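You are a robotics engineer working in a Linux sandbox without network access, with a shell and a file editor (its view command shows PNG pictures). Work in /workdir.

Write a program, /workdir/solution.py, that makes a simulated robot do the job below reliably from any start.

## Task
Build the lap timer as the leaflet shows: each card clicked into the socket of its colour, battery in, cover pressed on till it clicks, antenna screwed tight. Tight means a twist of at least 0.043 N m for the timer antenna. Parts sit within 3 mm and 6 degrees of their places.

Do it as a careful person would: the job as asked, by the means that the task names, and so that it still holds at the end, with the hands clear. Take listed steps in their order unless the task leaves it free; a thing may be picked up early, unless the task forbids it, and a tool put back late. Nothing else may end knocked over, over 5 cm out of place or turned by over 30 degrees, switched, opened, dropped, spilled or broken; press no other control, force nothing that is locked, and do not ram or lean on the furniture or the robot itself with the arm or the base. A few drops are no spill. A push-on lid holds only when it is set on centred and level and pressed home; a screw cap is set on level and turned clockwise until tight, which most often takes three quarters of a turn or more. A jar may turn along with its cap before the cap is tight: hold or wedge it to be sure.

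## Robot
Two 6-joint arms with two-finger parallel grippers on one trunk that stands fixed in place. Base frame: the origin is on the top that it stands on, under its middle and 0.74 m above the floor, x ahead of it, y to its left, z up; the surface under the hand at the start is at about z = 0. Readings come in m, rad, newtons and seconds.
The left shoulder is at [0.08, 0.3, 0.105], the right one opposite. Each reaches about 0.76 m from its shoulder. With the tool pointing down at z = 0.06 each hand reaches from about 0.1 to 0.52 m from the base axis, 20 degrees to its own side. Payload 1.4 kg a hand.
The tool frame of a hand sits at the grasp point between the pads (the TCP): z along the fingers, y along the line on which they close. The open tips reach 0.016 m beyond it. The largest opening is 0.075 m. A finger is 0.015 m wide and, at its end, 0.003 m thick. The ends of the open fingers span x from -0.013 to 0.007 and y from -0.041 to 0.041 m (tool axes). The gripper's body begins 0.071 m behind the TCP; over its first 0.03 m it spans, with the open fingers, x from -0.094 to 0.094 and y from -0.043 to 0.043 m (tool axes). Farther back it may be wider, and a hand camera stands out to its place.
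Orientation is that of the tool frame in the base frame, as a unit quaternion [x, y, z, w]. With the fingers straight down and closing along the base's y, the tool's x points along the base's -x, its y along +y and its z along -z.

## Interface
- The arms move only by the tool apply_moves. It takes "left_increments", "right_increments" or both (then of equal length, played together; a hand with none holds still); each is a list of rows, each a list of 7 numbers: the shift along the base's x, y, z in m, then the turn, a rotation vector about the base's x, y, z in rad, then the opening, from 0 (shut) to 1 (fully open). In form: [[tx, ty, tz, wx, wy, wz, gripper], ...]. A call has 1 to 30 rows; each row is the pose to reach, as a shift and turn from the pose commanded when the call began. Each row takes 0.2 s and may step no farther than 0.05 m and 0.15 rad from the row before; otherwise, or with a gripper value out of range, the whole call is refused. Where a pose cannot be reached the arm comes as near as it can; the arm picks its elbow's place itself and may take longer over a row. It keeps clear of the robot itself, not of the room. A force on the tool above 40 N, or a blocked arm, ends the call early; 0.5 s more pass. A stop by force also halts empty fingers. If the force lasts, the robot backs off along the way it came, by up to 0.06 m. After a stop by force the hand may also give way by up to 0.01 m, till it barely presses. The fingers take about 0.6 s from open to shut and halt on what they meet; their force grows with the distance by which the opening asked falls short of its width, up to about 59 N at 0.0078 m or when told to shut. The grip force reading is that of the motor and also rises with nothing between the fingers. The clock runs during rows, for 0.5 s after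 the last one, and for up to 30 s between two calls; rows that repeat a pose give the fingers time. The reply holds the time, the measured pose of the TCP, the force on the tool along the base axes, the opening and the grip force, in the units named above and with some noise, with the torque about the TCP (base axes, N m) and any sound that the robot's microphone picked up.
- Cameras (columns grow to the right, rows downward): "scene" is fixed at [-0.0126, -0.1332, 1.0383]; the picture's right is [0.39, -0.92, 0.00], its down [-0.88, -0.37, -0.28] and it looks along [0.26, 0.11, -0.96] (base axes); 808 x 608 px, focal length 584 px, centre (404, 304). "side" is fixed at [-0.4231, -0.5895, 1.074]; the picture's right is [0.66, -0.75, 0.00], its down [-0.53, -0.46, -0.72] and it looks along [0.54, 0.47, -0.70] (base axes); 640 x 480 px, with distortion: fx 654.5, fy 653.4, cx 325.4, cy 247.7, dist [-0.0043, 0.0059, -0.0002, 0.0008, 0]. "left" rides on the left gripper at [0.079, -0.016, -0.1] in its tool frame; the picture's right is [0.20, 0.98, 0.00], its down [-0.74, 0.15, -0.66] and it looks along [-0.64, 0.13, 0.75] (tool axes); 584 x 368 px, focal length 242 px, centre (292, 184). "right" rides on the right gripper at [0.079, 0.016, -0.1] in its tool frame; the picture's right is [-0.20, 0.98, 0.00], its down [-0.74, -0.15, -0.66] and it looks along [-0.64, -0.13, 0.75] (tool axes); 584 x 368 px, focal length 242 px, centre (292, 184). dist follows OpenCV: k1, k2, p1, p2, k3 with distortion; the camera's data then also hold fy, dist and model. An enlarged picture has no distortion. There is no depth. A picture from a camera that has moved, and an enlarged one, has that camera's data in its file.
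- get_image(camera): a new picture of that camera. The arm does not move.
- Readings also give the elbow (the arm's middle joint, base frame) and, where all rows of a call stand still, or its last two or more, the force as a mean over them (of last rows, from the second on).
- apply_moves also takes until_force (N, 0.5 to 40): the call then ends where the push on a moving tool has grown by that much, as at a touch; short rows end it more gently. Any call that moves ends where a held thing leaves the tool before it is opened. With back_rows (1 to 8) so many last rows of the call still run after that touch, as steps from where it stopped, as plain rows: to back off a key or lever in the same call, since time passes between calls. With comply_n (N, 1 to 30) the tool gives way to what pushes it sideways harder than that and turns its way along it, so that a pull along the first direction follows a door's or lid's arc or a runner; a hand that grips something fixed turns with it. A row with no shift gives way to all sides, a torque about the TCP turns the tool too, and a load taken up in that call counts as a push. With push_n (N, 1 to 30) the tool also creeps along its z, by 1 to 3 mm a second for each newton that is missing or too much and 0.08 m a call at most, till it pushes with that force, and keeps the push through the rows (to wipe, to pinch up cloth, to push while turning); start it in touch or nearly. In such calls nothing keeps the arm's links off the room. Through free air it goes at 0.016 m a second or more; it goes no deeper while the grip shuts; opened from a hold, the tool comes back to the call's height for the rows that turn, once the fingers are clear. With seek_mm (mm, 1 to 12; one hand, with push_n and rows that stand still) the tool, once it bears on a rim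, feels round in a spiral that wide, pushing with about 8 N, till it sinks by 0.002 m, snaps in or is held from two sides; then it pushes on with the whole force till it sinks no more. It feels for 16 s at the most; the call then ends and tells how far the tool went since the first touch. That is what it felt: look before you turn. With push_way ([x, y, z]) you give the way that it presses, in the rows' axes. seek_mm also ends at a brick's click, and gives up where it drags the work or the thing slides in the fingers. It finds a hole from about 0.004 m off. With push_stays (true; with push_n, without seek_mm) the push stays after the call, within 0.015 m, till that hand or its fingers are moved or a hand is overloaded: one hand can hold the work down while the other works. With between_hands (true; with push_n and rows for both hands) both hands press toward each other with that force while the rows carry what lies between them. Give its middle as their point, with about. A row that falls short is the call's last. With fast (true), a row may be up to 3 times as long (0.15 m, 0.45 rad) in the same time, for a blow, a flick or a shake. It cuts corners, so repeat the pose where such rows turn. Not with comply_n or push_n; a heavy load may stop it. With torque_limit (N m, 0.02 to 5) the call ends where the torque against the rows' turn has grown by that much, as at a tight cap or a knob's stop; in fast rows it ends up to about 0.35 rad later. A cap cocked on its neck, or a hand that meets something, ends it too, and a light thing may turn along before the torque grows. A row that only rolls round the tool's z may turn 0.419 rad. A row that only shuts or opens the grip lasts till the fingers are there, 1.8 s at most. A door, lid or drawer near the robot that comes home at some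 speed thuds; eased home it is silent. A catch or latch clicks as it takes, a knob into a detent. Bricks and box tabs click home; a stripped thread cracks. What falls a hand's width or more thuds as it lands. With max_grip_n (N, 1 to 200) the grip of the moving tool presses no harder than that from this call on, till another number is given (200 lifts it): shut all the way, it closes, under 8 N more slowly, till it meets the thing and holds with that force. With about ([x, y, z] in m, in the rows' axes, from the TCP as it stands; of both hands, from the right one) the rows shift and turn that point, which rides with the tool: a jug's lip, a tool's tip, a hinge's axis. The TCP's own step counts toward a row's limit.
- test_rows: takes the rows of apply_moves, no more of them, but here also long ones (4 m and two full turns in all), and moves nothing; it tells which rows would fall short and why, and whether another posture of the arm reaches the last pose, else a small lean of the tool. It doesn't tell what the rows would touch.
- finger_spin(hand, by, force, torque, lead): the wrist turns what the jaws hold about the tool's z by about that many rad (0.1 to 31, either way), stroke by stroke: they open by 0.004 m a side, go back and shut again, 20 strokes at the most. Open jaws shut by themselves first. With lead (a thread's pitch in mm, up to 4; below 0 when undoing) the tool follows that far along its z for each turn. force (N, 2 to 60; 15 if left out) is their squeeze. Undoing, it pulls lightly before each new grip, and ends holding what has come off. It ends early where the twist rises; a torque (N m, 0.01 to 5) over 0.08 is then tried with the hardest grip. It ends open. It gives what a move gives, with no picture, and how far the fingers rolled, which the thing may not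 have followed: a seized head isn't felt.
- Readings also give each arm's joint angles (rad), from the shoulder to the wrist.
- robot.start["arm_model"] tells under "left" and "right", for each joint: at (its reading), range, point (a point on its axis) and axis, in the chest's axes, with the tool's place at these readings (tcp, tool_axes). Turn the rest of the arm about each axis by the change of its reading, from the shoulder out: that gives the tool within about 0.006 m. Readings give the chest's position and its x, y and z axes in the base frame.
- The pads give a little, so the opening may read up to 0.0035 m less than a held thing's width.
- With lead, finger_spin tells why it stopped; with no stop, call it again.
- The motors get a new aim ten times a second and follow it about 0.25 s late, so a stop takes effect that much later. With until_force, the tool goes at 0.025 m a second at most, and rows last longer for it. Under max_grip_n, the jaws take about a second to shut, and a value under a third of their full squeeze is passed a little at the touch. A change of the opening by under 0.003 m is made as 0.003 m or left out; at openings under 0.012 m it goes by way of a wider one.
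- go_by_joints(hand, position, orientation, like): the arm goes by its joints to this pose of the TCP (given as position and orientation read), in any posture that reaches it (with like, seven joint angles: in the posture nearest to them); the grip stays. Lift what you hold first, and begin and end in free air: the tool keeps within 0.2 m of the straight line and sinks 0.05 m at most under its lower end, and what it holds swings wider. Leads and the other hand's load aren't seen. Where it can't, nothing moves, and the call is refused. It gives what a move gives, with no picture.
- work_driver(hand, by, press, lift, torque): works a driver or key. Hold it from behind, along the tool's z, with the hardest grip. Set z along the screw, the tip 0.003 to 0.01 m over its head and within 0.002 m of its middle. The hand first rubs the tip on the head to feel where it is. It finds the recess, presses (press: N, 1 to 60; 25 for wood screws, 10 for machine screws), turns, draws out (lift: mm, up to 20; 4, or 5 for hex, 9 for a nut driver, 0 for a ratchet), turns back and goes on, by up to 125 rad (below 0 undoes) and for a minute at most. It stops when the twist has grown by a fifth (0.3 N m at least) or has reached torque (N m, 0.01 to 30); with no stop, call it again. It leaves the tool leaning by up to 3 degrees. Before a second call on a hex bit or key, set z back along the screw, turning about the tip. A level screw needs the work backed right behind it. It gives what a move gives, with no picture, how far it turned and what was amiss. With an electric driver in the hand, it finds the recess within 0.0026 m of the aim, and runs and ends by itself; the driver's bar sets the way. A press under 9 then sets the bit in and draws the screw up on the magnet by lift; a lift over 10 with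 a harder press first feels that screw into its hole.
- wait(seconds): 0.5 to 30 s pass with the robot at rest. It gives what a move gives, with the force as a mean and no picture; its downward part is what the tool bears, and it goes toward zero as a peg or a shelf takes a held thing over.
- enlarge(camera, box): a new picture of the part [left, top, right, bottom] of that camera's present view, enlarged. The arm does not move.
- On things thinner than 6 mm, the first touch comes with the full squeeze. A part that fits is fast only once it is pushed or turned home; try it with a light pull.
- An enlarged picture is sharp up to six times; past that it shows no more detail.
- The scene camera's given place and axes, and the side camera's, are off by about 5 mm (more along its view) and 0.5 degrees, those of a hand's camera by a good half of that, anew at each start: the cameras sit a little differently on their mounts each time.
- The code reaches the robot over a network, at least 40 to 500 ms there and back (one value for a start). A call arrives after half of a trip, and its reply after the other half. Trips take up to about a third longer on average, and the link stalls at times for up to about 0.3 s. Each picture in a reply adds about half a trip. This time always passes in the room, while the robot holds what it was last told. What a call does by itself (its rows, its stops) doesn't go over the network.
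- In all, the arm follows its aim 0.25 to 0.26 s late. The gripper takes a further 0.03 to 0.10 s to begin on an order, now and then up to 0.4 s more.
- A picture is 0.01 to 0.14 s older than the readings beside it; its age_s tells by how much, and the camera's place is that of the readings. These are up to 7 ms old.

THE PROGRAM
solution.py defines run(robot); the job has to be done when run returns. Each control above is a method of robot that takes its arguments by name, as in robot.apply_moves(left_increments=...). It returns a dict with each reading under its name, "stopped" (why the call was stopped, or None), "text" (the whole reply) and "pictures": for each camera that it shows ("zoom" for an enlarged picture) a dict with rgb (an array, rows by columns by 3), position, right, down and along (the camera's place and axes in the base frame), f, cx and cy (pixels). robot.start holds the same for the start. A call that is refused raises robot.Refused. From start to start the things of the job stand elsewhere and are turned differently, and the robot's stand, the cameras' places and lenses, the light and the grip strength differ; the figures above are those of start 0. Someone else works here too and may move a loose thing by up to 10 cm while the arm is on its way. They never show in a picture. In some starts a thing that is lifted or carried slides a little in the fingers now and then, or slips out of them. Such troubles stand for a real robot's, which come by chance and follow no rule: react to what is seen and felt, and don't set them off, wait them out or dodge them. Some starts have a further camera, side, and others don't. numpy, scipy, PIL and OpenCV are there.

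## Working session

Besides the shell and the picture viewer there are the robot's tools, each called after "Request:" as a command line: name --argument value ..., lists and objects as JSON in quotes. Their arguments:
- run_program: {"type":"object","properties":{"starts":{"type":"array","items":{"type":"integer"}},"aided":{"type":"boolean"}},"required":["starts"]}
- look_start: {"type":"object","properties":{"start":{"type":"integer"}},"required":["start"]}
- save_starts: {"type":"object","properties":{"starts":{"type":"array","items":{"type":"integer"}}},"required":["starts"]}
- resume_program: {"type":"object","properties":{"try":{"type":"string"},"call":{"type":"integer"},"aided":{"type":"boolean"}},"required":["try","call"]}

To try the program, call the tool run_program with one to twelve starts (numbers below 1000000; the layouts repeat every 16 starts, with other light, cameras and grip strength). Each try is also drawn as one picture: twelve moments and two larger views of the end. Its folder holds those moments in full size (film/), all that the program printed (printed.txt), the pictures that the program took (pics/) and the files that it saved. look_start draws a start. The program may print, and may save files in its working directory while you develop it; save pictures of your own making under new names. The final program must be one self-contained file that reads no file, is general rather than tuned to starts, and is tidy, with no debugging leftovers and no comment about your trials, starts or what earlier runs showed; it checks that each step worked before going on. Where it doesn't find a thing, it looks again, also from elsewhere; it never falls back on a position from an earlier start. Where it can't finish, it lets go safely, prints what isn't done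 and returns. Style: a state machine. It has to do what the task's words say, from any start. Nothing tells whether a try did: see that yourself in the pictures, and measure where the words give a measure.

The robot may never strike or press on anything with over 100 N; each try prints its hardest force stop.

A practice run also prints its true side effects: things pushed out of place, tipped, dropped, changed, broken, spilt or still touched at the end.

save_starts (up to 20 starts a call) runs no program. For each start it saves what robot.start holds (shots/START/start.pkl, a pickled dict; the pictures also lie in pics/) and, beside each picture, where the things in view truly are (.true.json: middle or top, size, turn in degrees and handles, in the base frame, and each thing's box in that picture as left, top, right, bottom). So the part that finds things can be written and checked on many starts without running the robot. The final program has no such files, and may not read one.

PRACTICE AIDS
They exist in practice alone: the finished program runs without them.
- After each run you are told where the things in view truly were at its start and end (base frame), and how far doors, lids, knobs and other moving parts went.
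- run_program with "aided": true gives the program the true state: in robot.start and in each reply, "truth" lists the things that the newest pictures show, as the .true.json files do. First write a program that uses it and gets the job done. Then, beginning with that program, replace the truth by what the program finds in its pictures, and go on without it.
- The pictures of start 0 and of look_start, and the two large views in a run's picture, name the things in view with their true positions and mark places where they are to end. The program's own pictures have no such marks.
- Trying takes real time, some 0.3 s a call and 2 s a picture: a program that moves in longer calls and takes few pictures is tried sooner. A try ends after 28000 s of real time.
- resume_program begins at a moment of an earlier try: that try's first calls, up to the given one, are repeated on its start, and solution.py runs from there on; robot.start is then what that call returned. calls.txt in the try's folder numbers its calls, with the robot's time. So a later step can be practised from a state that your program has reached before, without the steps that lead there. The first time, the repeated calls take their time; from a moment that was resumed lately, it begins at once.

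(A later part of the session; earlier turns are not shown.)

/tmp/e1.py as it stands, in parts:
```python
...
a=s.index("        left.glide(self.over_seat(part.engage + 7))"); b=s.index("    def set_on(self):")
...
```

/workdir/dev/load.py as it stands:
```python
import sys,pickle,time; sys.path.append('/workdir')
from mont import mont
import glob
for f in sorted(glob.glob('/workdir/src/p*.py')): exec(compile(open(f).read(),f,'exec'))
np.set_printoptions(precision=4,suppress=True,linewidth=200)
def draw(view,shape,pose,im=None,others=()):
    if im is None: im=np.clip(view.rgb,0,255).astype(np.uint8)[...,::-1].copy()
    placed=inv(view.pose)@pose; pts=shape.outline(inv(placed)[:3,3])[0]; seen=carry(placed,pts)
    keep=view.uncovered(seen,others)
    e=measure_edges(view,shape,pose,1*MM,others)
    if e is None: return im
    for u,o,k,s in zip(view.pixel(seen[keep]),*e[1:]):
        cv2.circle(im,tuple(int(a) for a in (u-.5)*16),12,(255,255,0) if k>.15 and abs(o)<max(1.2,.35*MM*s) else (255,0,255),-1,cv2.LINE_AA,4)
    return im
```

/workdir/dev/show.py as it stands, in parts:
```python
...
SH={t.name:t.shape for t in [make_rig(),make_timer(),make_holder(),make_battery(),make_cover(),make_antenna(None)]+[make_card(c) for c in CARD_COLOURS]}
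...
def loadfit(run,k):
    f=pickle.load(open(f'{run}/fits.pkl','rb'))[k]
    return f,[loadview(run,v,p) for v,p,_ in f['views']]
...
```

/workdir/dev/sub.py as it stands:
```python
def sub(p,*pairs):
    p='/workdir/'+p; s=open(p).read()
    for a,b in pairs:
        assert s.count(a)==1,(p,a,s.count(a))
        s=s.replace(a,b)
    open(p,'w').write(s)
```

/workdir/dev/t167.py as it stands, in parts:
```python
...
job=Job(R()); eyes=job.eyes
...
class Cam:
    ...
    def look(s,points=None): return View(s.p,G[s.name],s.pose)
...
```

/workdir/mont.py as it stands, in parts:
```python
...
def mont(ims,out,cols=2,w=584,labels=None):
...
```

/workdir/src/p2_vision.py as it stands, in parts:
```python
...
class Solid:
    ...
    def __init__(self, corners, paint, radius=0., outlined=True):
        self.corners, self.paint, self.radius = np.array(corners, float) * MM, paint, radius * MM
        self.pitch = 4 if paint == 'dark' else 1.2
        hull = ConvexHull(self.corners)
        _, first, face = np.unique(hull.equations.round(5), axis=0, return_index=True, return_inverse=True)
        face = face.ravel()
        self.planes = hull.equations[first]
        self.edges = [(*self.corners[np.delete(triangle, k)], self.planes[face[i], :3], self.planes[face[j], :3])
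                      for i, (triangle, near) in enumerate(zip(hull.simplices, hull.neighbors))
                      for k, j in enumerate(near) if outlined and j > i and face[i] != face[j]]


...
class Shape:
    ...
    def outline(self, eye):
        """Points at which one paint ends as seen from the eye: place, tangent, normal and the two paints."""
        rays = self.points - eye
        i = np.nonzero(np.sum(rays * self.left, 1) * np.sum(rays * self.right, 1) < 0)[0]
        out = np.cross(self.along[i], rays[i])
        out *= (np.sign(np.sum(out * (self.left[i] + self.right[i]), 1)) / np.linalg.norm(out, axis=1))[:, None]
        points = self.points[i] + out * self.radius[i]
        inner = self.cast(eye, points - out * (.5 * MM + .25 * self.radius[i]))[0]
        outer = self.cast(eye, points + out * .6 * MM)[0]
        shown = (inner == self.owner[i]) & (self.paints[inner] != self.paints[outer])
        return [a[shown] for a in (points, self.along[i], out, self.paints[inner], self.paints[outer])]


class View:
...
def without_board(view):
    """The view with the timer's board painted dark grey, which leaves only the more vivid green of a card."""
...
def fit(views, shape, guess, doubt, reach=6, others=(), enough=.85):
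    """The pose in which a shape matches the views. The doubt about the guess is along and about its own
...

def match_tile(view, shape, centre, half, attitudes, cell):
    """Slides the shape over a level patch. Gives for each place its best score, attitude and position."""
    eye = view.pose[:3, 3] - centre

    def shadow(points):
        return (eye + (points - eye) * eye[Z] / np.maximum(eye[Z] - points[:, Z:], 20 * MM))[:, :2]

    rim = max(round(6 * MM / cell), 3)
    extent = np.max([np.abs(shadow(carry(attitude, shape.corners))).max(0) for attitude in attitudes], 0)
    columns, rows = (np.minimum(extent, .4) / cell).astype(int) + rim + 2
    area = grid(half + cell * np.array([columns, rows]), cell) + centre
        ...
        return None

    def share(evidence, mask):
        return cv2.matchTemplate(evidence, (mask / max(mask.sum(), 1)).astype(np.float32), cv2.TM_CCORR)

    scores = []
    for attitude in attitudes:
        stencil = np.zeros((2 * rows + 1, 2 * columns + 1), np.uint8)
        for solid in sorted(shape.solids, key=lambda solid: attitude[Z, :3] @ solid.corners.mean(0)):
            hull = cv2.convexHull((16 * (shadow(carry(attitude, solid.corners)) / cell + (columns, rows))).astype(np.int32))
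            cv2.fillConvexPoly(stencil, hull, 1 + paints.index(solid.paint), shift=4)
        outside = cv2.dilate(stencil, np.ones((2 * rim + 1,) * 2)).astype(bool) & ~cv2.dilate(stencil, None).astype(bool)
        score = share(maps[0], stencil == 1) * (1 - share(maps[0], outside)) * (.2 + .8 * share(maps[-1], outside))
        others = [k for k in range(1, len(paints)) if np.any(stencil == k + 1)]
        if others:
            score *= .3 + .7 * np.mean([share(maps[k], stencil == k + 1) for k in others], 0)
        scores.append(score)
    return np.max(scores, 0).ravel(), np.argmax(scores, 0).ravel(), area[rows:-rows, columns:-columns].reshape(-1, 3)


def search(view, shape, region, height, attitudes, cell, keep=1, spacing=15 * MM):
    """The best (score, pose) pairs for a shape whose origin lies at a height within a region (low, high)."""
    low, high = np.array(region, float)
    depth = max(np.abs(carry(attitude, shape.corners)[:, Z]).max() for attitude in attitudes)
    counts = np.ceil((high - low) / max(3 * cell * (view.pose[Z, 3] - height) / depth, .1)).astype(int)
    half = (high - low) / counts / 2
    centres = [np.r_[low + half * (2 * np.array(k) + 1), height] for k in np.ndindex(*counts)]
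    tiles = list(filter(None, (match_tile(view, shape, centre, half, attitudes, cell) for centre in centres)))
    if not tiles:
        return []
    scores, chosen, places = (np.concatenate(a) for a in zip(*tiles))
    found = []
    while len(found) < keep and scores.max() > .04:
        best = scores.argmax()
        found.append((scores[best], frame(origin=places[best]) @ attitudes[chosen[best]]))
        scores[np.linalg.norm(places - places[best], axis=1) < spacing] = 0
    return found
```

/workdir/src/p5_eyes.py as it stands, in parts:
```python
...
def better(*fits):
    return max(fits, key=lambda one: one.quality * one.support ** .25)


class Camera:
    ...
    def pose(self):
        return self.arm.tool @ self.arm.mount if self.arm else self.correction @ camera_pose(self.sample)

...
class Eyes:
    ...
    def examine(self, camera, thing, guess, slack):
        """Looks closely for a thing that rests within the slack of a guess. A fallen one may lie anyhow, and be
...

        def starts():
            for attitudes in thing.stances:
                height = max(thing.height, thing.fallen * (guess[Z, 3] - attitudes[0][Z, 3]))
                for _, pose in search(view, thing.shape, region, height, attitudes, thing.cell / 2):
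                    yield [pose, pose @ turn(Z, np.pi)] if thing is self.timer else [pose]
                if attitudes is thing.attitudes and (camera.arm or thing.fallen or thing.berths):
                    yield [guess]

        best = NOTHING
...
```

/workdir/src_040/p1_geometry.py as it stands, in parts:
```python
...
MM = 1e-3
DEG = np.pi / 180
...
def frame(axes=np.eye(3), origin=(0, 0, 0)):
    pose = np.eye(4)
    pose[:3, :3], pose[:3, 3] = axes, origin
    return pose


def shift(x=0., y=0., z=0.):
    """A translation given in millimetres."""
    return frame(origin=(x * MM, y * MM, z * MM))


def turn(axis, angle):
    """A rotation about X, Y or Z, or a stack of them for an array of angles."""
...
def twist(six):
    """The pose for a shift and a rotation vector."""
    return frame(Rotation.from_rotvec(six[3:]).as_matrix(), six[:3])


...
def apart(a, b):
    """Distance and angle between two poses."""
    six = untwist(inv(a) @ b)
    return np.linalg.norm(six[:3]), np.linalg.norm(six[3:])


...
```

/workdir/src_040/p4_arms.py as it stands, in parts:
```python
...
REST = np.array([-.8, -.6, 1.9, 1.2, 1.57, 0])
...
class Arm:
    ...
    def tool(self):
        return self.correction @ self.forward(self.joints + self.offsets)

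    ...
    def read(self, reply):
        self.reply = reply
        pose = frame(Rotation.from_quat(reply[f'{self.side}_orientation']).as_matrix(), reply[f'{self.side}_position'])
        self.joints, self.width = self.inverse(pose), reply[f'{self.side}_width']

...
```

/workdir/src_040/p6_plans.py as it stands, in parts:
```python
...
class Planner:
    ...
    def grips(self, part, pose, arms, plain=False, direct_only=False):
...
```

View /tmp/a.png

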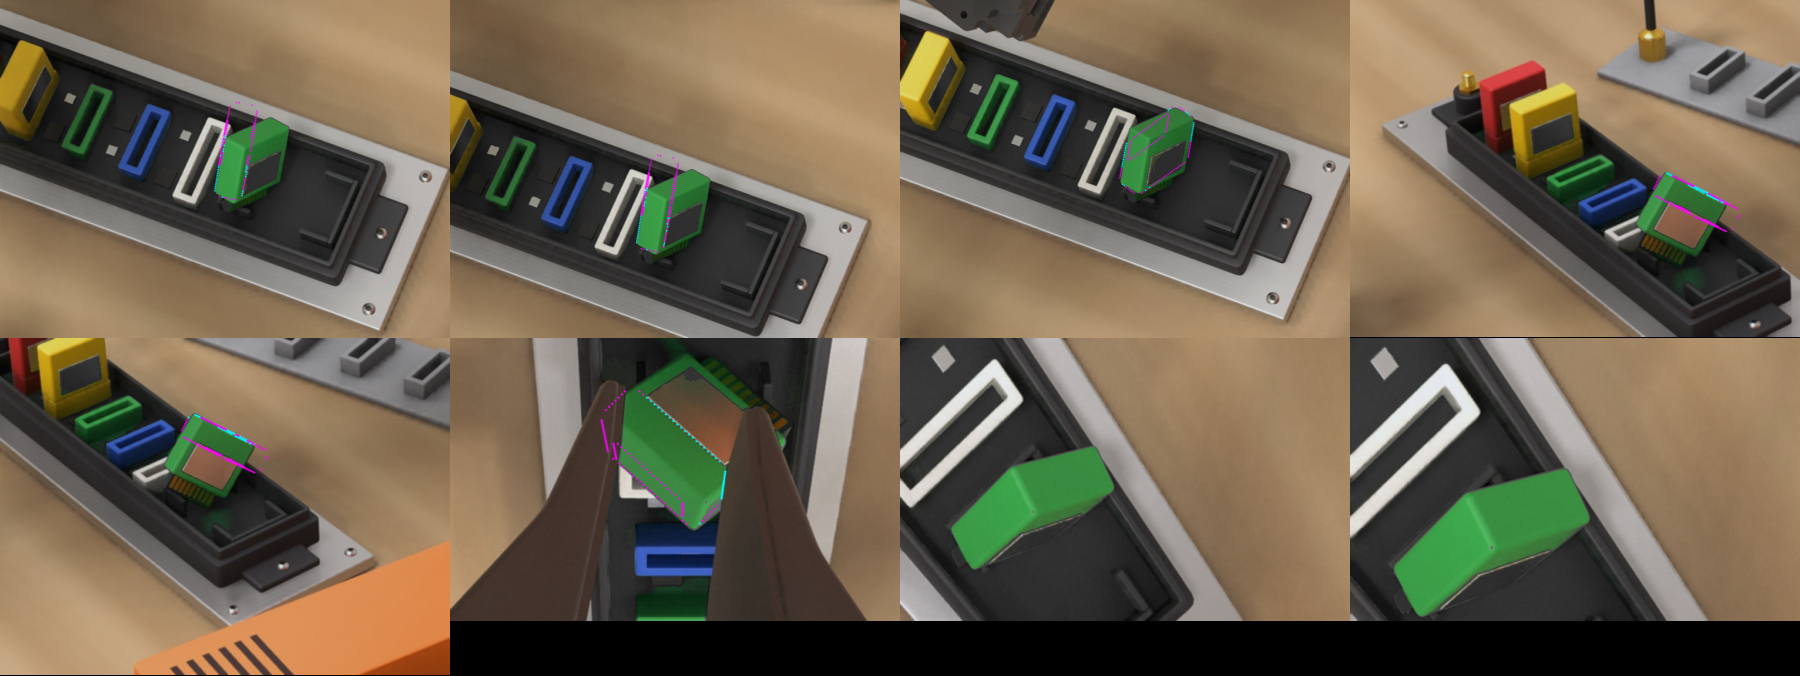

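```bash
cd /workdir; python3 - <<'E'
exec(open('dev/sub.py').read())
sub('src/p2_vision.py',
("""        self.pitch = 4 if paint == 'dark' else 1.2
""","""        self.pitch = 4 if paint == 'dark' else 1.2
        self.facing = self.corners.mean(0) * (np.ptp(self.corners, axis=0) < .5 * MM)  # outward, if it is a mere patch
"""),
("""        for solid in sorted(shape.solids, key=lambda solid: attitude[Z, :3] @ solid.corners.mean(0)):
""","""        for solid in sorted(shape.solids, key=lambda solid: (np.sign(eye @ attitude[:3, :3] @ solid.facing),
                                                             attitude[Z, :3] @ solid.corners.mean(0))):
"""),
("scores.max() > .04","scores.max() > .02"))
E
cat > /tmp/d.py <<'E'
__name__='x'
exec(open('/workdir/dev/t167.py').read())
ims=[]
for n,name in ((231,'scene'),(246,'side'),(258,'left'),(252,'left')):
    cam=Cam(n,name); view=without_board(cam.look())
    for h in (.0055,) if name!='left' else (.0055,.025):
      mid=cam.pose[:3,3]+(truth-cam.pose[:3,3])*(cam.pose[2,3]-h-.008)/(cam.pose[2,3]-.033)
      res=[]
      for k,att in enumerate(card.stances):
        for s,p in search(view,card.shape,(mid[:2]-.014,mid[:2]+.014),h,att,.001):
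            r=fit([view],card.shape,p,(7,7,10 if name!='left' else 4,8,8,8),3.6)
            print(n,h,k,'score %.3f'%s,p[Z,:3].round(2),'q %.2f n %d'%r[1:],r.pose[Z,:3].round(2),r.pose[:3,3]); res.append(r)
      ims.append(draw(view,card.shape,better(*res).pose))
mont(ims,'/tmp/a.png',3,600)
E
OMP_NUM_THREADS=1 python3 /tmp/d.py
```

```text
timer (np.float64(0.6151399491094147), 967) [0.2488 0.2891 0.0001]
231 0.0055 0 score 0.085 [0. 0. 1.] q 0.07 n 11 [0.   0.02 1.  ] [0.2661 0.2478 0.0062]
231 0.0055 1 score 0.078 [0. 1. 0.] q 0.34 n 49 [-0.12  0.98 -0.13] [0.265  0.2355 0.0136]
231 0.0055 2 score 0.067 [1. 0. 0.] q 0.40 n 61 [ 0.98  0.13 -0.12] [0.2609 0.2346 0.0132]
231 0.0055 3 score 0.104 [ 0.   -0.87  0.5 ] q 0.20 n 31 [ 0.08 -0.86  0.51] [0.2709 0.2404 0.0137]
231 0.0055 4 score 0.101 [-0.5   0.    0.87] q 0.12 n 19 [-0.5   0.04  0.86] [0.2667 0.2416 0.0135]
231 0.0055 5 score 0.084 [0.87 0.5  0.  ] q 0.24 n 30 [ 0.84  0.54 -0.01] [0.2595 0.2379 0.0106]
231 0.0055 6 score 0.098 [-0.57 -0.58  0.58] q 0.38 n 52 [-0.51 -0.57  0.65] [0.2589 0.2346 0.0113]
246 0.0055 0 score 0.054 [0. 0. 1.] q 0.19 n 26 [-0.04 -0.04  1.  ] [0.2687 0.27   0.0085]
246 0.0055 1 score 0.094 [0. 1. 0.] q 0.33 n 44 [-0.15  0.99 -0.03] [0.2645 0.2654 0.0137]
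246 0.0055 2 score 0.102 [-1.  0.  0.] q 0.08 n 13 [-1.    0.04 -0.01] [0.2678 0.2673 0.0132]
246 0.0055 3 score 0.144 [ 0.   -0.87  0.5 ] q 0.52 n 83 [-0.01 -0.69  0.72] [0.2764 0.2682 0.0136]
246 0.0055 4 score 0.127 [-0.87  0.    0.5 ] q 0.23 n 32 [-0.85  0.13  0.51] [0.2736 0.2674 0.012 ]
246 0.0055 5 score 0.143 [-0.87  0.5   0.  ] q 0.44 n 69 [-0.86  0.52 -0.01] [0.2639 0.2633 0.0146]
246 0.0055 6 score 0.161 [ 0.57 -0.58  0.58] q 0.71 n 85 [ 0.41 -0.56  0.72] [0.2759 0.27   0.0138]
258 0.0055 0 score 0.086 [0. 0. 1.] q 0.13 n 20 [-0.01 -0.01  1.  ] [0.2616 0.2213 0.0057]
258 0.0055 1 score 0.129 [0. 1. 0.] q 0.23 n 31 [-0.08  1.    0.01] [0.2623 0.2276 0.0151]
258 0.0055 2 score 0.108 [-1.  0.  0.] q 0.26 n 26 [-1.    0.03 -0.04] [0.2616 0.2263 0.0138]
258 0.0055 3 score 0.113 [ 0.   -0.87  0.5 ] q 0.17 n 26 [ 0.01 -0.86  0.5 ] [0.2591 0.2316 0.0137]
258 0.0055 4 score 0.096 [-0.5   0.    0.87] q 0.06 n 9 [-0.51 -0.01  0.86] [0.2609 0.229  0.0139]
258 0.0055 5 score 0.131 [0.87 0.5  0.  ] q 0.19 n 26 [ 0.9   0.43 -0.09] [0.2603 0.2284 0.0133]
258 0.0055 6 score 0.105 [-0.57 -0.58  0.58] q 0.04 n 6 [-0.57 -0.59  0.57] [0.2613 0.2296 0.0134]
258 0.025 0 score 0.078 [0. 0. 1.] q 0.21 n 30 [-0.02 -0.07  1.  ] [0.2637 0.2368 0.025 ]
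258 0.025 1 score 0.126 [0. 1. 0.] q 0.25 n 25 [-0.06  1.    0.04] [0.257  0.2303 0.0337]
258 0.025 2 score 0.111 [-1.  0.  0.] q 0.28 n 43 [-1.   -0.03  0.02] [0.244  0.2317 0.0294]
258 0.025 3 score 0.112 [ 0.   -0.87  0.5 ] q 0.17 n 27 [ 0.01 -0.86  0.51] [0.2546 0.2345 0.0329]
258 0.025 4 score 0.088 [-0.87  0.    0.5 ] q 0.35 n 48 [-0.77 -0.08  0.63] [0.2565 0.238  0.0336]
258 0.025 5 score 0.129 [0.87 0.5  0.  ] q 0.18 n 25 [ 0.89  0.44 -0.07] [0.2573 0.2302 0.0315]
258 0.025 6 score 0.101 [-0.57 -0.58  0.58] q 0.04 n 7 [-0.58 -0.58  0.56] [0.2564 0.2314 0.0331]
252 0.0055 0 score 0.109 [0. 0. 1.] q 0.19 n 29 [-0.03 -0.    1.  ] [0.2535 0.2592 0.0053]
252 0.0055 1 score 0.094 [0. 1. 0.] q 0.36 n 52 [ 0.07  1.   -0.01] [0.2473 0.2486 0.01  ]
252 0.0055 2 score 0.105 [1. 0. 0.] q 0.31 n 41 [ 0.99 -0.04  0.1 ] [0.2471 0.251  0.0089]
252 0.0055 3 score 0.135 [0.   0.87 0.5 ] q 0.22 n 30 [0.01 0.87 0.49] [0.2474 0.2552 0.015 ]
252 0.0055 4 score 0.127 [-0.5   0.    0.87] q 0.23 n 36 [-0.52 -0.05  0.85] [0.2546 0.2491 0.0134]
252 0.0055 5 score 0.106 [-0.87  0.5   0.  ] q 0.23 n 31 [-0.9   0.43  0.11] [0.2475 0.2497 0.0123]
252 0.0055 6 score 0.168 [-0.57  0.58  0.58] q 0.32 n 44 [-0.54  0.6   0.58] [0.2499 0.2498 0.0124]
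252 0.025 0 score 0.107 [0. 0. 1.] q 0.31 n 49 [ 0.03 -0.03  1.  ] [0.246  0.2344 0.0241]
252 0.025 1 score 0.088 [0. 1. 0.] q 0.26 n 33 [ 0.08  1.   -0.01] [0.2489 0.2346 0.0322]
252 0.025 2 score 0.083 [1. 0. 0.] q 0.30 n 40 [1.   0.03 0.05] [0.2482 0.2378 0.0293]
252 0.025 3 score 0.121 [ 0.   -0.5   0.87] q 0.22 n 30 [-0.04 -0.49  0.87] [0.257  0.2359 0.0333]
252 0.025 4 score 0.127 [-0.5   0.    0.87] q 0.22 n 35 [-0.47 -0.02  0.88] [0.2572 0.2346 0.0331]
252 0.025 5 score 0.096 [0.87 0.5  0.  ] q 0.21 n 33 [ 0.89  0.43 -0.11] [0.2502 0.2319 0.033 ]
252 0.025 6 score 0.156 [-0.57  0.58  0.58] q 0.29 n 40 [-0.56  0.59  0.58] [0.2527 0.234  0.0326]
```

View /tmp/a.png

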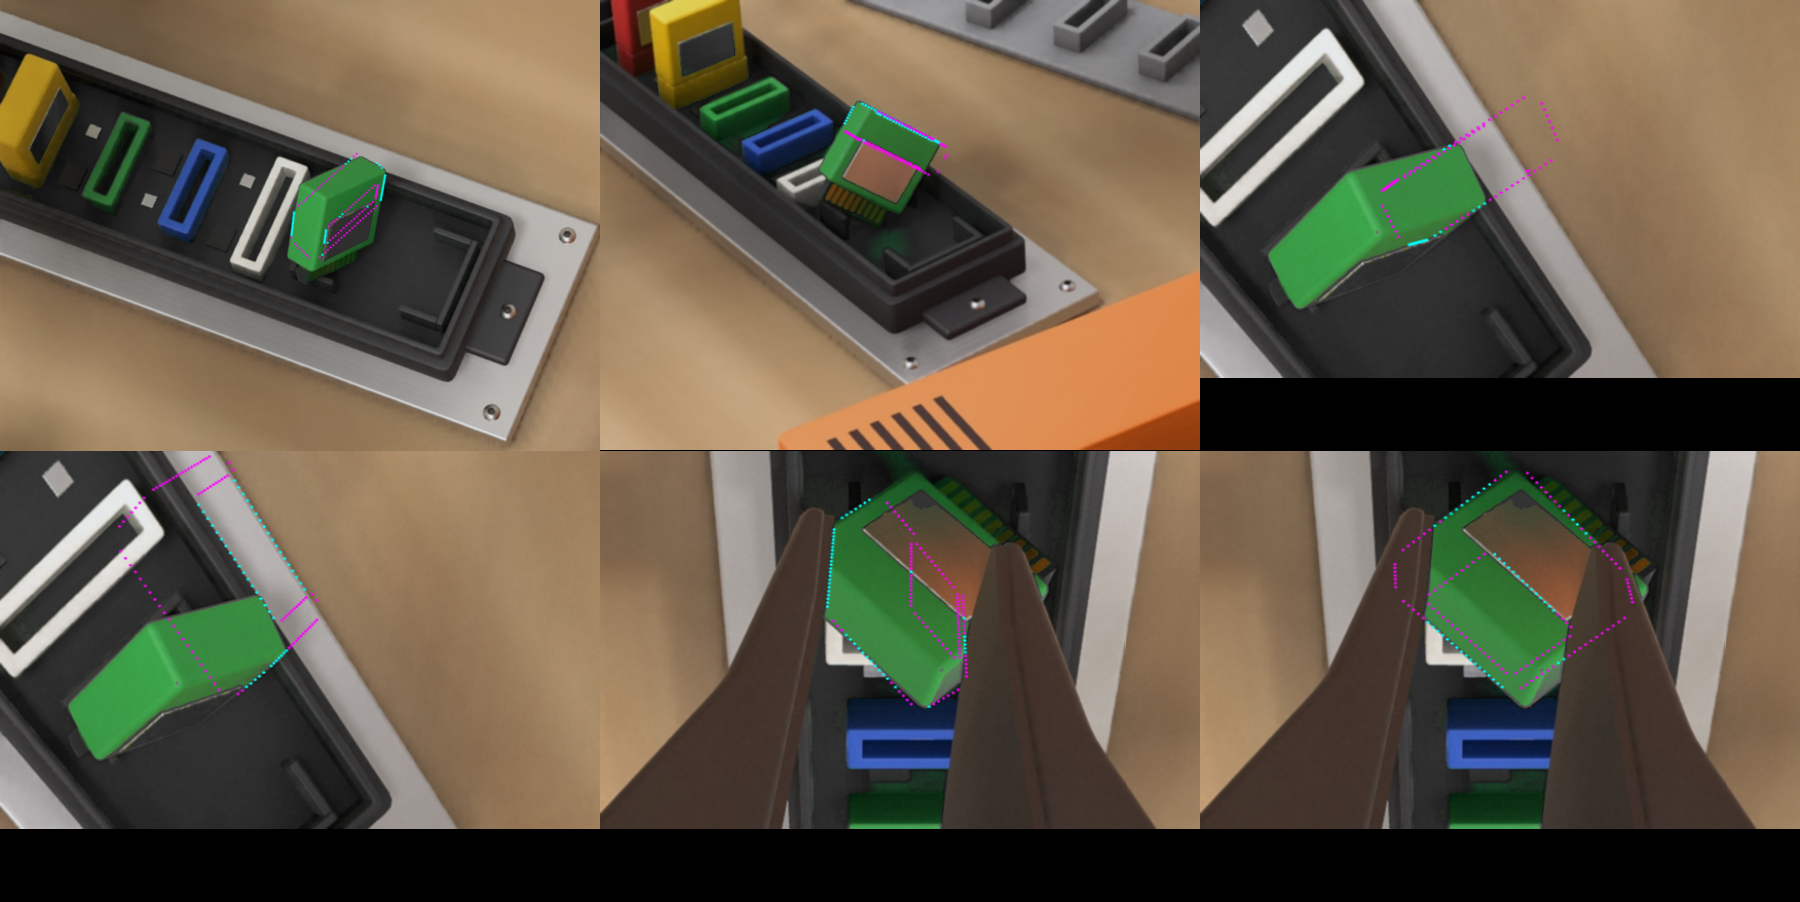

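```bash
cd /workdir; python3 - <<'E'
exec(open('dev/sub.py').read())
sub('src/p2_vision.py',
("""        return [a[shown] for a in (points, self.along[i], out, self.paints[inner], self.paints[outer])]
""","""        foil = (self.paints[inner] == 'grey') & (outer >= 0)  # it mirrors anything, so go by the paint round it
        inner[foil], outer[foil], out[foil] = outer[foil], inner[foil], -out[foil]
        return [a[shown] for a in (points, self.along[i], out, self.paints[inner], self.paints[outer])]
"""),
("""def match_tile(view, shape, centre, half, attitudes, cell):
    \"\"\"Slides the shape over a level patch. Gives for each place its best score, attitude and position.\"\"\"
""","""def match_tile(view, shape, centre, half, attitudes, cell, on_wood):
    \"\"\"Slides the shape over a level patch. Gives for each place its best score, attitude and position. Unless it
    is taken to lie on the wood, only the overlap of its main paint counts.\"\"\"
"""),
("""        outside = cv2.dilate(stencil, np.ones((2 * rim + 1,) * 2)).astype(bool) & ~cv2.dilate(stencil, None).astype(bool)
        score = share(maps[0], stencil == 1) * (1 - share(maps[0], outside)) * (.2 + .8 * share(maps[-1], outside))
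        others = [k for k in range(1, len(paints)) if np.any(stencil == k + 1)]
        if others:
            score *= .3 + .7 * np.mean([share(maps[k], stencil == k + 1) for k in others], 0)
        scores.append(score)
""","""        main, nearby = stencil == 1, cv2.dilate(stencil, np.ones((2 * rim + 1,) * 2)).astype(bool)
        score = share(maps[0], main)
        if on_wood:
            outside = nearby & ~cv2.dilate(stencil, None).astype(bool)
            others = [share(maps[k], stencil == k + 1) for k in range(1, len(paints)) if np.any(stencil == k + 1)]
            score = score * (1 - share(maps[0], outside)) * (.2 + .8 * share(maps[-1], outside)) * (.3 + .7 * np.mean(others or [1], 0))
        else:
            score /= 1 + share(maps[0], nearby & ~main) * np.sum(nearby & ~main) / max(main.sum(), 1)
        scores.append(score)
"""),
("keep=1, spacing=15 * MM):","keep=1, spacing=15 * MM, on_wood=True):"),
("attitudes, cell) for centre in centres","attitudes, cell, on_wood) for centre in centres"),
("scores.max() > .02","scores.max() > .04"))
E
sed -i 's/h,att,.001)/h,att,.001,on_wood=False)/' /tmp/d.py; OMP_NUM_THREADS=1 python3 /tmp/d.py
```

```text
timer (np.float64(0.6151399491094147), 967) [0.2488 0.2891 0.0001]
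231 0.0055 0 score 0.481 [0. 0. 1.] q 0.08 n 13 [-0.   -0.02  1.  ] [0.2564 0.2507 0.0061]
231 0.0055 1 score 0.548 [0. 1. 0.] q 0.18 n 26 [-0.1   0.99 -0.01] [0.2613 0.2353 0.0132]
231 0.0055 2 score 0.581 [-1.  0.  0.] q 0.45 n 61 [-0.99  0.11  0.13] [0.2605 0.2343 0.0141]
231 0.0055 3 score 0.593 [ 0.   -0.87  0.5 ] q 0.41 n 61 [ 0.06 -0.95  0.31] [0.2651 0.2356 0.0134]
231 0.0055 4 score 0.613 [-0.87  0.    0.5 ] q 0.26 n 35 [-0.88 -0.01  0.48] [0.2637 0.2374 0.0126]
231 0.0055 5 score 0.659 [-0.87  0.5   0.  ] q 0.70 n 109 [-0.76  0.61 -0.22] [0.2576 0.233  0.017 ]
231 0.0055 6 score 0.648 [-0.57 -0.58  0.58] q 0.87 n 135 [-0.73 -0.63  0.24] [0.2564 0.2321 0.0201]
246 0.0055 0 score 0.311 [0. 0. 1.] q 0.12 n 16 [0.01 0.01 1.  ] [0.2636 0.264  0.0056]
246 0.0055 1 score 0.460 [0. 1. 0.] q 0.42 n 56 [-0.16  0.99 -0.04] [0.2633 0.2634 0.0152]
246 0.0055 2 score 0.512 [-1.  0.  0.] q 0.14 n 22 [-1.    0.05  0.01] [0.2676 0.2671 0.0132]
246 0.0055 3 score 0.544 [ 0.   -0.87  0.5 ] q 0.55 n 88 [-0.01 -0.69  0.72] [0.2764 0.2681 0.0136]
246 0.0055 4 score 0.654 [-0.87  0.    0.5 ] q 0.24 n 33 [-0.85  0.13  0.51] [0.2734 0.2671 0.0122]
246 0.0055 5 score 0.612 [-0.87  0.5   0.  ] q 0.59 n 92 [-0.8   0.57 -0.17] [0.2659 0.2653 0.0128]
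246 0.0055 6 score 0.662 [-0.57  0.58  0.58] q 0.64 n 107 [-0.41  0.56  0.72] [0.2769 0.2716 0.0126]
258 0.0055 0 score 0.476 [0. 0. 1.] q 0.19 n 29 [-0.17 -0.02  0.99] [0.2359 0.2253 0.0064]
258 0.0055 1 score 0.579 [0. 1. 0.] q 0.55 n 71 [ 0.04  1.   -0.02] [0.2357 0.2343 0.0176]
258 0.0055 2 score 0.619 [-1.  0.  0.] q 0.40 n 56 [-1.   -0.08 -0.01] [0.2373 0.2323 0.0118]
258 0.0055 3 score 0.589 [ 0.   -0.87  0.5 ] q 0.06 n 10 [-0.   -0.86  0.5 ] [0.2358 0.2292 0.0148]
258 0.0055 4 score 0.667 [-0.87  0.    0.5 ] q 0.25 n 34 [-0.87 -0.04  0.48] [0.236  0.2296 0.0139]
258 0.0055 5 score 0.630 [-0.5   0.87  0.  ] q 0.43 n 62 [-0.39  0.91 -0.1 ] [0.2393 0.2318 0.0159]
258 0.0055 6 score 0.706 [-0.57  0.58  0.58] q 0.19 n 30 [-0.55  0.58  0.59] [0.2393 0.2269 0.0147]
258 0.025 0 score 0.499 [0. 0. 1.] q 0.19 n 28 [-0.04 -0.    1.  ] [0.2353 0.2247 0.0247]
258 0.025 1 score 0.638 [0. 1. 0.] q 0.44 n 59 [ 0.09  1.   -0.03] [0.2351 0.2346 0.0296]
258 0.025 2 score 0.679 [-1.  0.  0.] q 0.50 n 74 [-0.99  0.1  -0.08] [0.2425 0.2308 0.0282]
258 0.025 3 score 0.599 [0.   0.87 0.5 ] q 0.06 n 9 [-0.01  0.87  0.49] [0.2374 0.2302 0.0327]
258 0.025 4 score 0.693 [-0.87  0.    0.5 ] q 0.20 n 27 [-0.87 -0.01  0.49] [0.2416 0.2286 0.031 ]
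258 0.025 5 score 0.712 [-0.87  0.5   0.  ] q 0.50 n 65 [-0.85  0.5  -0.16] [0.2404 0.2311 0.0303]
258 0.025 6 score 0.738 [-0.57 -0.58  0.58] q 0.75 n 95 [-0.71 -0.66  0.25] [0.2408 0.2307 0.0297]
252 0.0055 0 score 0.541 [0. 0. 1.] q 0.19 n 29 [-0.03 -0.    1.  ] [0.2535 0.2592 0.0053]
252 0.0055 1 score 0.662 [0. 1. 0.] q 0.39 n 56 [0.22 0.96 0.18] [0.2469 0.2516 0.0111]
252 0.0055 2 score 0.723 [-1.  0.  0.] q 0.34 n 46 [-0.98  0.06  0.18] [0.2469 0.2511 0.0124]
252 0.0055 3 score 0.681 [0.   0.87 0.5 ] q 0.22 n 30 [0.01 0.87 0.49] [0.2473 0.2555 0.0147]
252 0.0055 4 score 0.643 [-0.87  0.    0.5 ] q 0.29 n 45 [-0.81  0.06  0.59] [0.2455 0.2408 0.0113]
252 0.0055 5 score 0.673 [-0.87  0.5   0.  ] q 0.38 n 52 [-0.92  0.34  0.2 ] [0.2499 0.2475 0.013 ]
252 0.0055 6 score 0.675 [-0.57  0.58  0.58] q 0.30 n 41 [-0.5   0.57  0.65] [0.2503 0.251  0.0128]
252 0.025 0 score 0.556 [0. 0. 1.] q 0.16 n 25 [0.01 0.01 1.  ] [0.2549 0.2452 0.0251]
252 0.025 1 score 0.624 [0. 1. 0.] q 0.31 n 45 [0.1  0.99 0.04] [0.2469 0.2325 0.0322]
252 0.025 2 score 0.660 [-1.  0.  0.] q 0.35 n 47 [-1.    0.07 -0.01] [0.2462 0.2336 0.0327]
252 0.025 3 score 0.637 [0.   0.87 0.5 ] q 0.28 n 44 [-0.02  0.85  0.52] [0.2512 0.2383 0.0364]
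252 0.025 4 score 0.667 [-0.87  0.    0.5 ] q 0.31 n 49 [-0.88  0.01  0.48] [0.2461 0.2277 0.0336]
252 0.025 5 score 0.668 [-0.87  0.5   0.  ] q 0.41 n 56 [-0.88  0.47  0.03] [0.2481 0.2291 0.0349]
252 0.025 6 score 0.700 [-0.57  0.58  0.58] q 0.28 n 38 [-0.48  0.55  0.69] [0.254  0.2341 0.0349]
```

View /tmp/a.png

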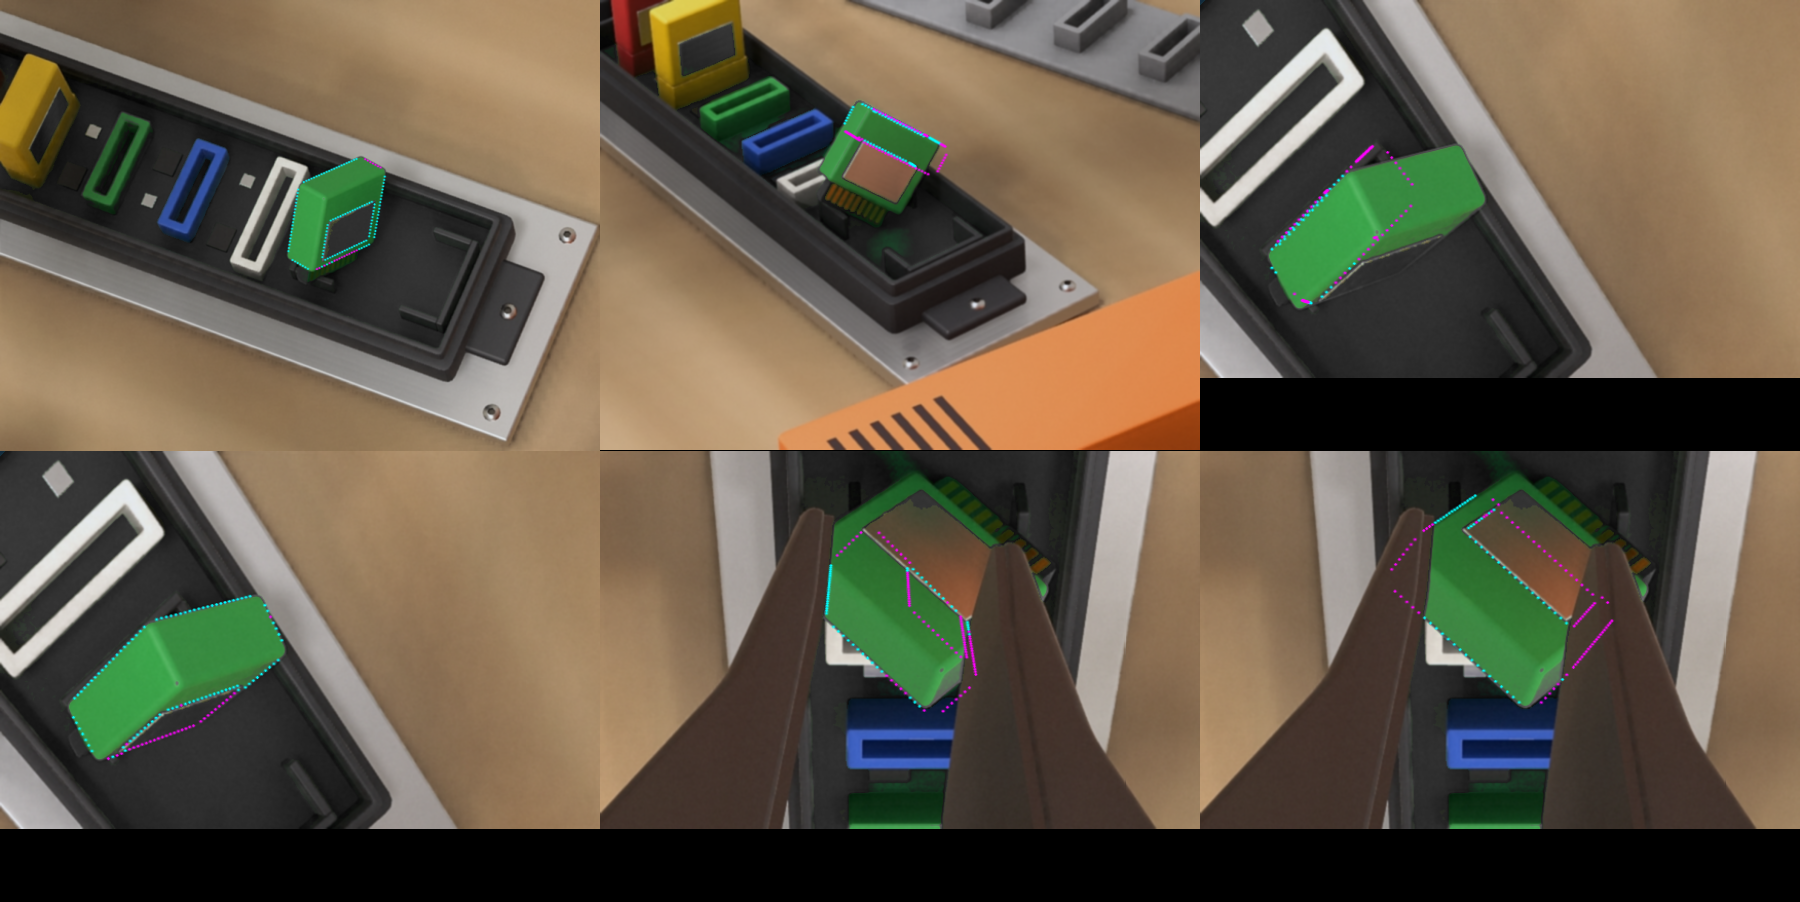

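```bash
cd /workdir; python3 - <<'E'
exec(open('dev/sub.py').read())
s=open('src/p2_vision.py').read().rstrip('\n')+'''


def best_overlap(view, shape, region, height, attitudes, cell):
    """The (score, pose) in which the shape best covers its paint, sought among the attitudes and then near the best."""
    best = 0, None
    for step in (15, 15, 8, 8):
        found = search(view, shape, region, height, attitudes, cell, on_wood=False)
        if not found:
            break
        best = found[0]
        attitudes = [shift(z=best[1][Z, 3] / MM - height / MM) @ frame(best[1][:3, :3]) @ twist(np.r_[0, 0, 0, way] * step * DEG)
                     for way in itertools.product((-1, 0, 1), repeat=3)]
    return best


'''
open('src/p2_vision.py','w').write(s)
sub('src/p5_eyes.py',
("""        def starts():
            for attitudes in thing.stances:
                height = max(thing.height, thing.fallen * (guess[Z, 3] - attitudes[0][Z, 3]))
                for _, pose in search(view, thing.shape, region, height, attitudes, thing.cell / 2):
                    yield [pose, pose @ turn(Z, np.pi)] if thing is self.timer else [pose]
                if attitudes is thing.attitudes and (camera.arm or thing.fallen or thing.berths):
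                    yield [guess]
""","""        def sought(method, attitudes):
            height = max(thing.height, thing.fallen * (guess[Z, 3] - attitudes[0][Z, 3]))
            return method(view, thing.shape, region, height, attitudes, thing.cell / 2)

        def starts():
            for attitudes in thing.stances:
                for _, pose in sought(search, attitudes):
                    yield [pose, pose @ turn(Z, np.pi)] if thing is self.timer else [pose]
                if attitudes is thing.attitudes and (camera.arm or thing.fallen or thing.berths):
                    yield [guess]
            if thing.fallen and thing.kind == 'card':
                overlaps = [found for attitudes in thing.stances for found in sought(closest_overlap, attitudes)]
                yield [pose for _, pose in sorted(overlaps, key=lambda found: -found[0])[:3]]
"""))
sub('src/p2_vision.py',
('''def best_overlap(view, shape, region, height, attitudes, cell):
    """The (score, pose) in which the shape best covers its paint, sought among the attitudes and then near the best."""
    best = 0, None
    for step in (15, 15, 8, 8):
        found = search(view, shape, region, height, attitudes, cell, on_wood=False)
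        if not found:
            break
        best = found[0]
        attitudes = [shift(z=best[1][Z, 3] / MM - height / MM) @ frame(best[1][:3, :3]) @ twist(np.r_[0, 0, 0, way] * step * DEG)
                     for way in itertools.product((-1, 0, 1), repeat=3)]
    return best
''','''def closest_overlap(view, shape, region, height, attitudes, cell):
    """Searches for a shape that lies among other things, and turns it step by step to cover its paint better."""
    found = search(view, shape, region, height, attitudes, cell, on_wood=False)
    for step in (15, 15, 8) if found else ():
        pose = found[0][1]
        turns = [frame(pose[:3, :3]) @ twist(np.r_[0, 0, 0, way] * step * DEG) for way in itertools.product((-1, 0, 1), repeat=3)]
        found = search(view, shape, (pose[:2, 3] - 6 * MM, pose[:2, 3] + 6 * MM), pose[Z, 3], turns, cell, on_wood=False) or found
    return found
'''))
E
tail -c 300 src_040/p2_vision.py | cat -A | tail -4; tail -c 100 src/p2_vision.py | cat -A | tail -4
OMP_NUM_THREADS=1 python3 dev/t167.py
```

```text
        scores[np.linalg.norm(places - places[best], axis=1) < spacing] = 0$
    return found$
$
$
 6 * MM, pose[:2, 3] + 6 * MM), pose[Z, 3], turns, cell, on_wood=False) or found$
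    return found$
$
$
timer (np.float64(0.6151399491094147), 967) [0.2488 0.2891 0.0001]
231 scene guess [0.2516 0.2362 0.0135] q 0.90 n 140 (array([0.2495, 0.226 , 0.0435]), array([-0.74,  0.63, -0.24])) 5.8s
233 scene guess [0.2516 0.2362 0.0135] q 0.90 n 140 (array([0.2495, 0.226 , 0.0435]), array([-0.74,  0.63, -0.23])) 5.9s
239 scene guess [0.2516 0.2362 0.0135] q 0.90 n 141 (array([0.2495, 0.226 , 0.0435]), array([-0.74,  0.63, -0.24])) 7.1s
244 side guess [0.2613 0.2546 0.0135] q 0.71 n 115 (array([0.2567, 0.2427, 0.0374]), array([-0.28, -0.65,  0.71])) 9.4s
246 side guess [0.2613 0.2546 0.0135] q 0.74 n 121 (array([0.2566, 0.2426, 0.0375]), array([-0.29, -0.65,  0.7 ])) 8.7s
252 left guess [0.2443 0.2455 0.0135] q 0.40 n 55 (array([0.2499, 0.2476, 0.0128]), array([-0.92,  0.33,  0.2 ])) 7.9s
258 left guess [0.2484 0.2297 0.0135] q 0.69 n 88 (array([0.2411, 0.2306, 0.0282]), array([-0.72, -0.65,  0.25])) 8.4s
259 left guess [0.2484 0.2297 0.0135] q 0.76 n 96 (array([0.241 , 0.2306, 0.0295]), array([-0.71,  0.65, -0.25])) 8.6s
```

View /tmp/a.png

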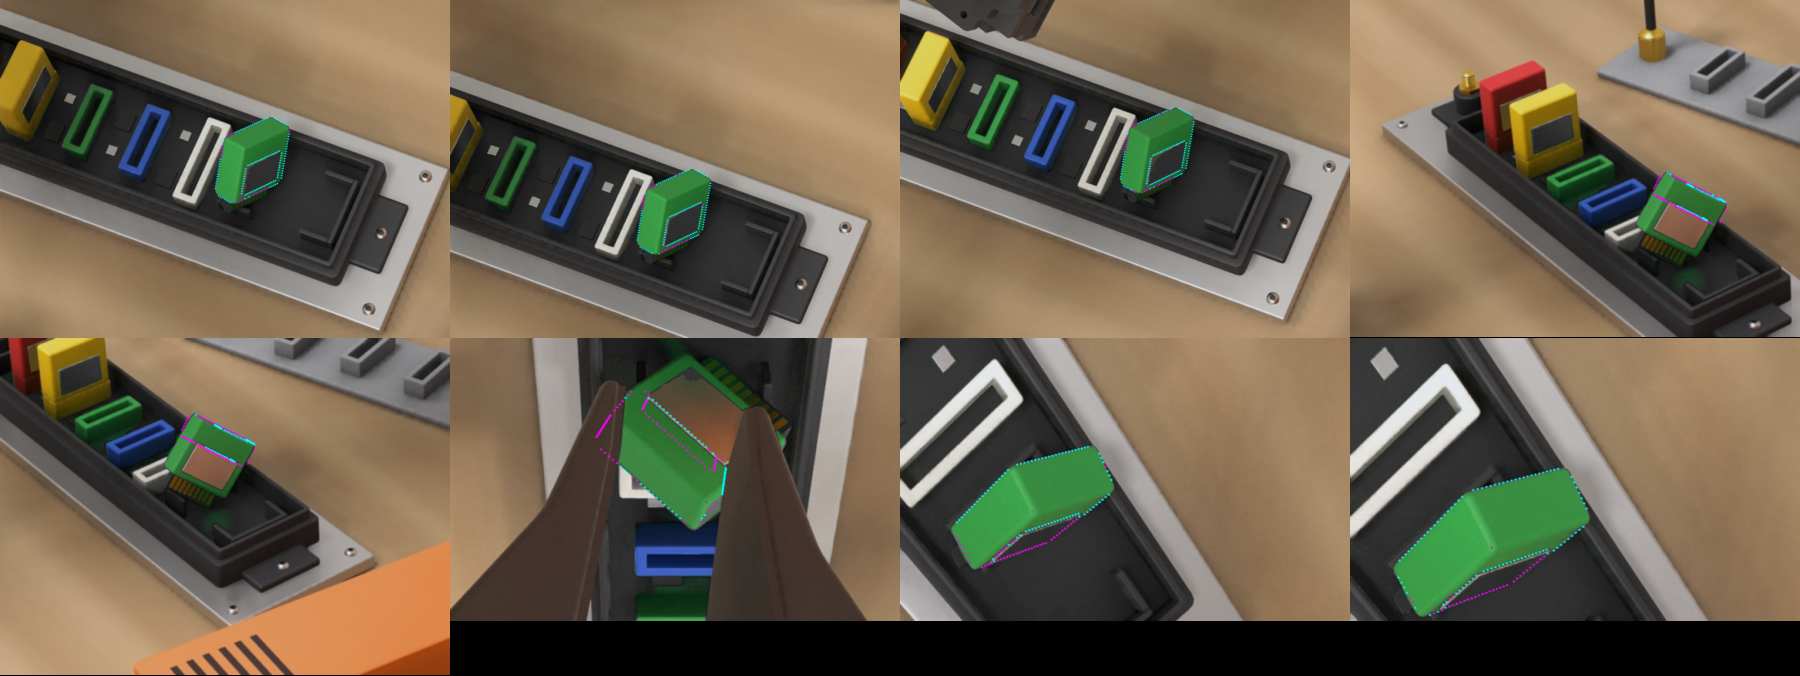

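```bash
cd /workdir; cat > /tmp/e.py <<'E'
__name__='x'
exec(open('/workdir/dev/t167.py').read())
cam=Cam(231,'scene'); mid=cam.pose[:3,3]+(truth-cam.pose[:3,3])*(cam.pose[2,3]-.0135)/(cam.pose[2,3]-.033)
card.pose=eyes.examine(cam,card,frame(origin=mid),12*MM).pose
job.fence.pose=None
for a in job.arms: a.joints=a.aim=REST
for dz in (0,-8):
    card.pose=shift(z=dz)@card.pose
    gs=sorted(job.planner.grips(card,card.pose,job.arms),key=lambda g:-g.score)
    print(len(gs))
    for g in gs[:4]: print(g.arm.side,round(g.score,1),g.direct,g.width,g.tool[:3,3],g.tool[:3,Z],g.in_hand[:3,3],g.in_hand[Z,:3])
E
OMP_NUM_THREADS=1 python3 /tmp/e.py &
cat > /tmp/f.py <<'E'
__name__='x'
exec(open('/workdir/dev/show.py').read())
import random; random.seed(0); rows=[]
items=[(run,k) for run in glob.glob('/workdir/runs/038*') for k,f in enumerate(pickle.load(open(run+'/fits.pkl','rb'))) if 'card' in f['name'] and 'white' not in f['name'] and f['result'][1]>.35]
print(len(items))
for run,k in random.sample(items,160):
    f,views=loadfit(run,k)
    r=fit(views,SH[f['name']],f['guess'],f['freedom'],f['reach'],[(SH[n],p) for n,p in f['others']],.7)
    d,a=apart(r.pose,f['result'][0]); rows.append((f['result'][1],r.quality,d/MM,a/DEG))
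    if d>.8*MM or a>2*DEG or r.quality<f['result'][1]-.08: print(run[-12:],k,f['name'],f['freedom'],np.round(rows[-1],2))
rows=np.array(rows); print(rows.mean(0),np.percentile(rows,[5,50,95],axis=0))
E
OMP_NUM_THREADS=1 python3 /tmp/f.py; wait
```

```text
timer (np.float64(0.6151399491094147), 967) [0.2488 0.2891 0.0001]
60
left 4.9 False 0.03 [0.2492 0.225  0.0635] [-0. -0. -1.] [ 0.001 -0.     0.02 ] [ 1.  0. -0.]
left 4.9 False 0.011 [0.2505 0.2257 0.0635] [-0.  0. -1.] [0.001 0.    0.02 ] [1. 0. 0.]
left 4.9 False 0.03 [0.2498 0.2269 0.0635] [-0.  0. -1.] [0.001 0.    0.02 ] [1. 0. 0.]
left 4.5 False 0.011 [0.2609 0.228  0.0618] [-0.1638 -0.2042 -0.9651] [0.0084 0.     0.0199] [ 0.829  -0.5592 -0.    ]
60
left 4.9 False 0.03 [0.2492 0.225  0.0555] [-0. -0. -1.] [0.001 0.    0.02 ] [ 1.  0. -0.]
left 4.9 False 0.011 [0.2505 0.2257 0.0555] [-0.  0. -1.] [0.001 0.    0.02 ] [1. 0. 0.]
left 4.9 False 0.03 [0.2498 0.2269 0.0555] [-0.  0. -1.] [0.001 0.    0.02 ] [1. 0. 0.]
left 4.5 False 0.011 [0.262  0.2276 0.053 ] [-0.3287 -0.1593 -0.9309] [ 0.0062 -0.      0.0207] [ 0.9135 -0.4067 -0.    ]
344
[0.8325 0.8778 0.031  0.0524] [[0.5348 0.6685 0.     0.    ]
 [0.8658 0.9015 0.0103 0.01  ]
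 [1.     1.     0.1293 0.2315]]
```

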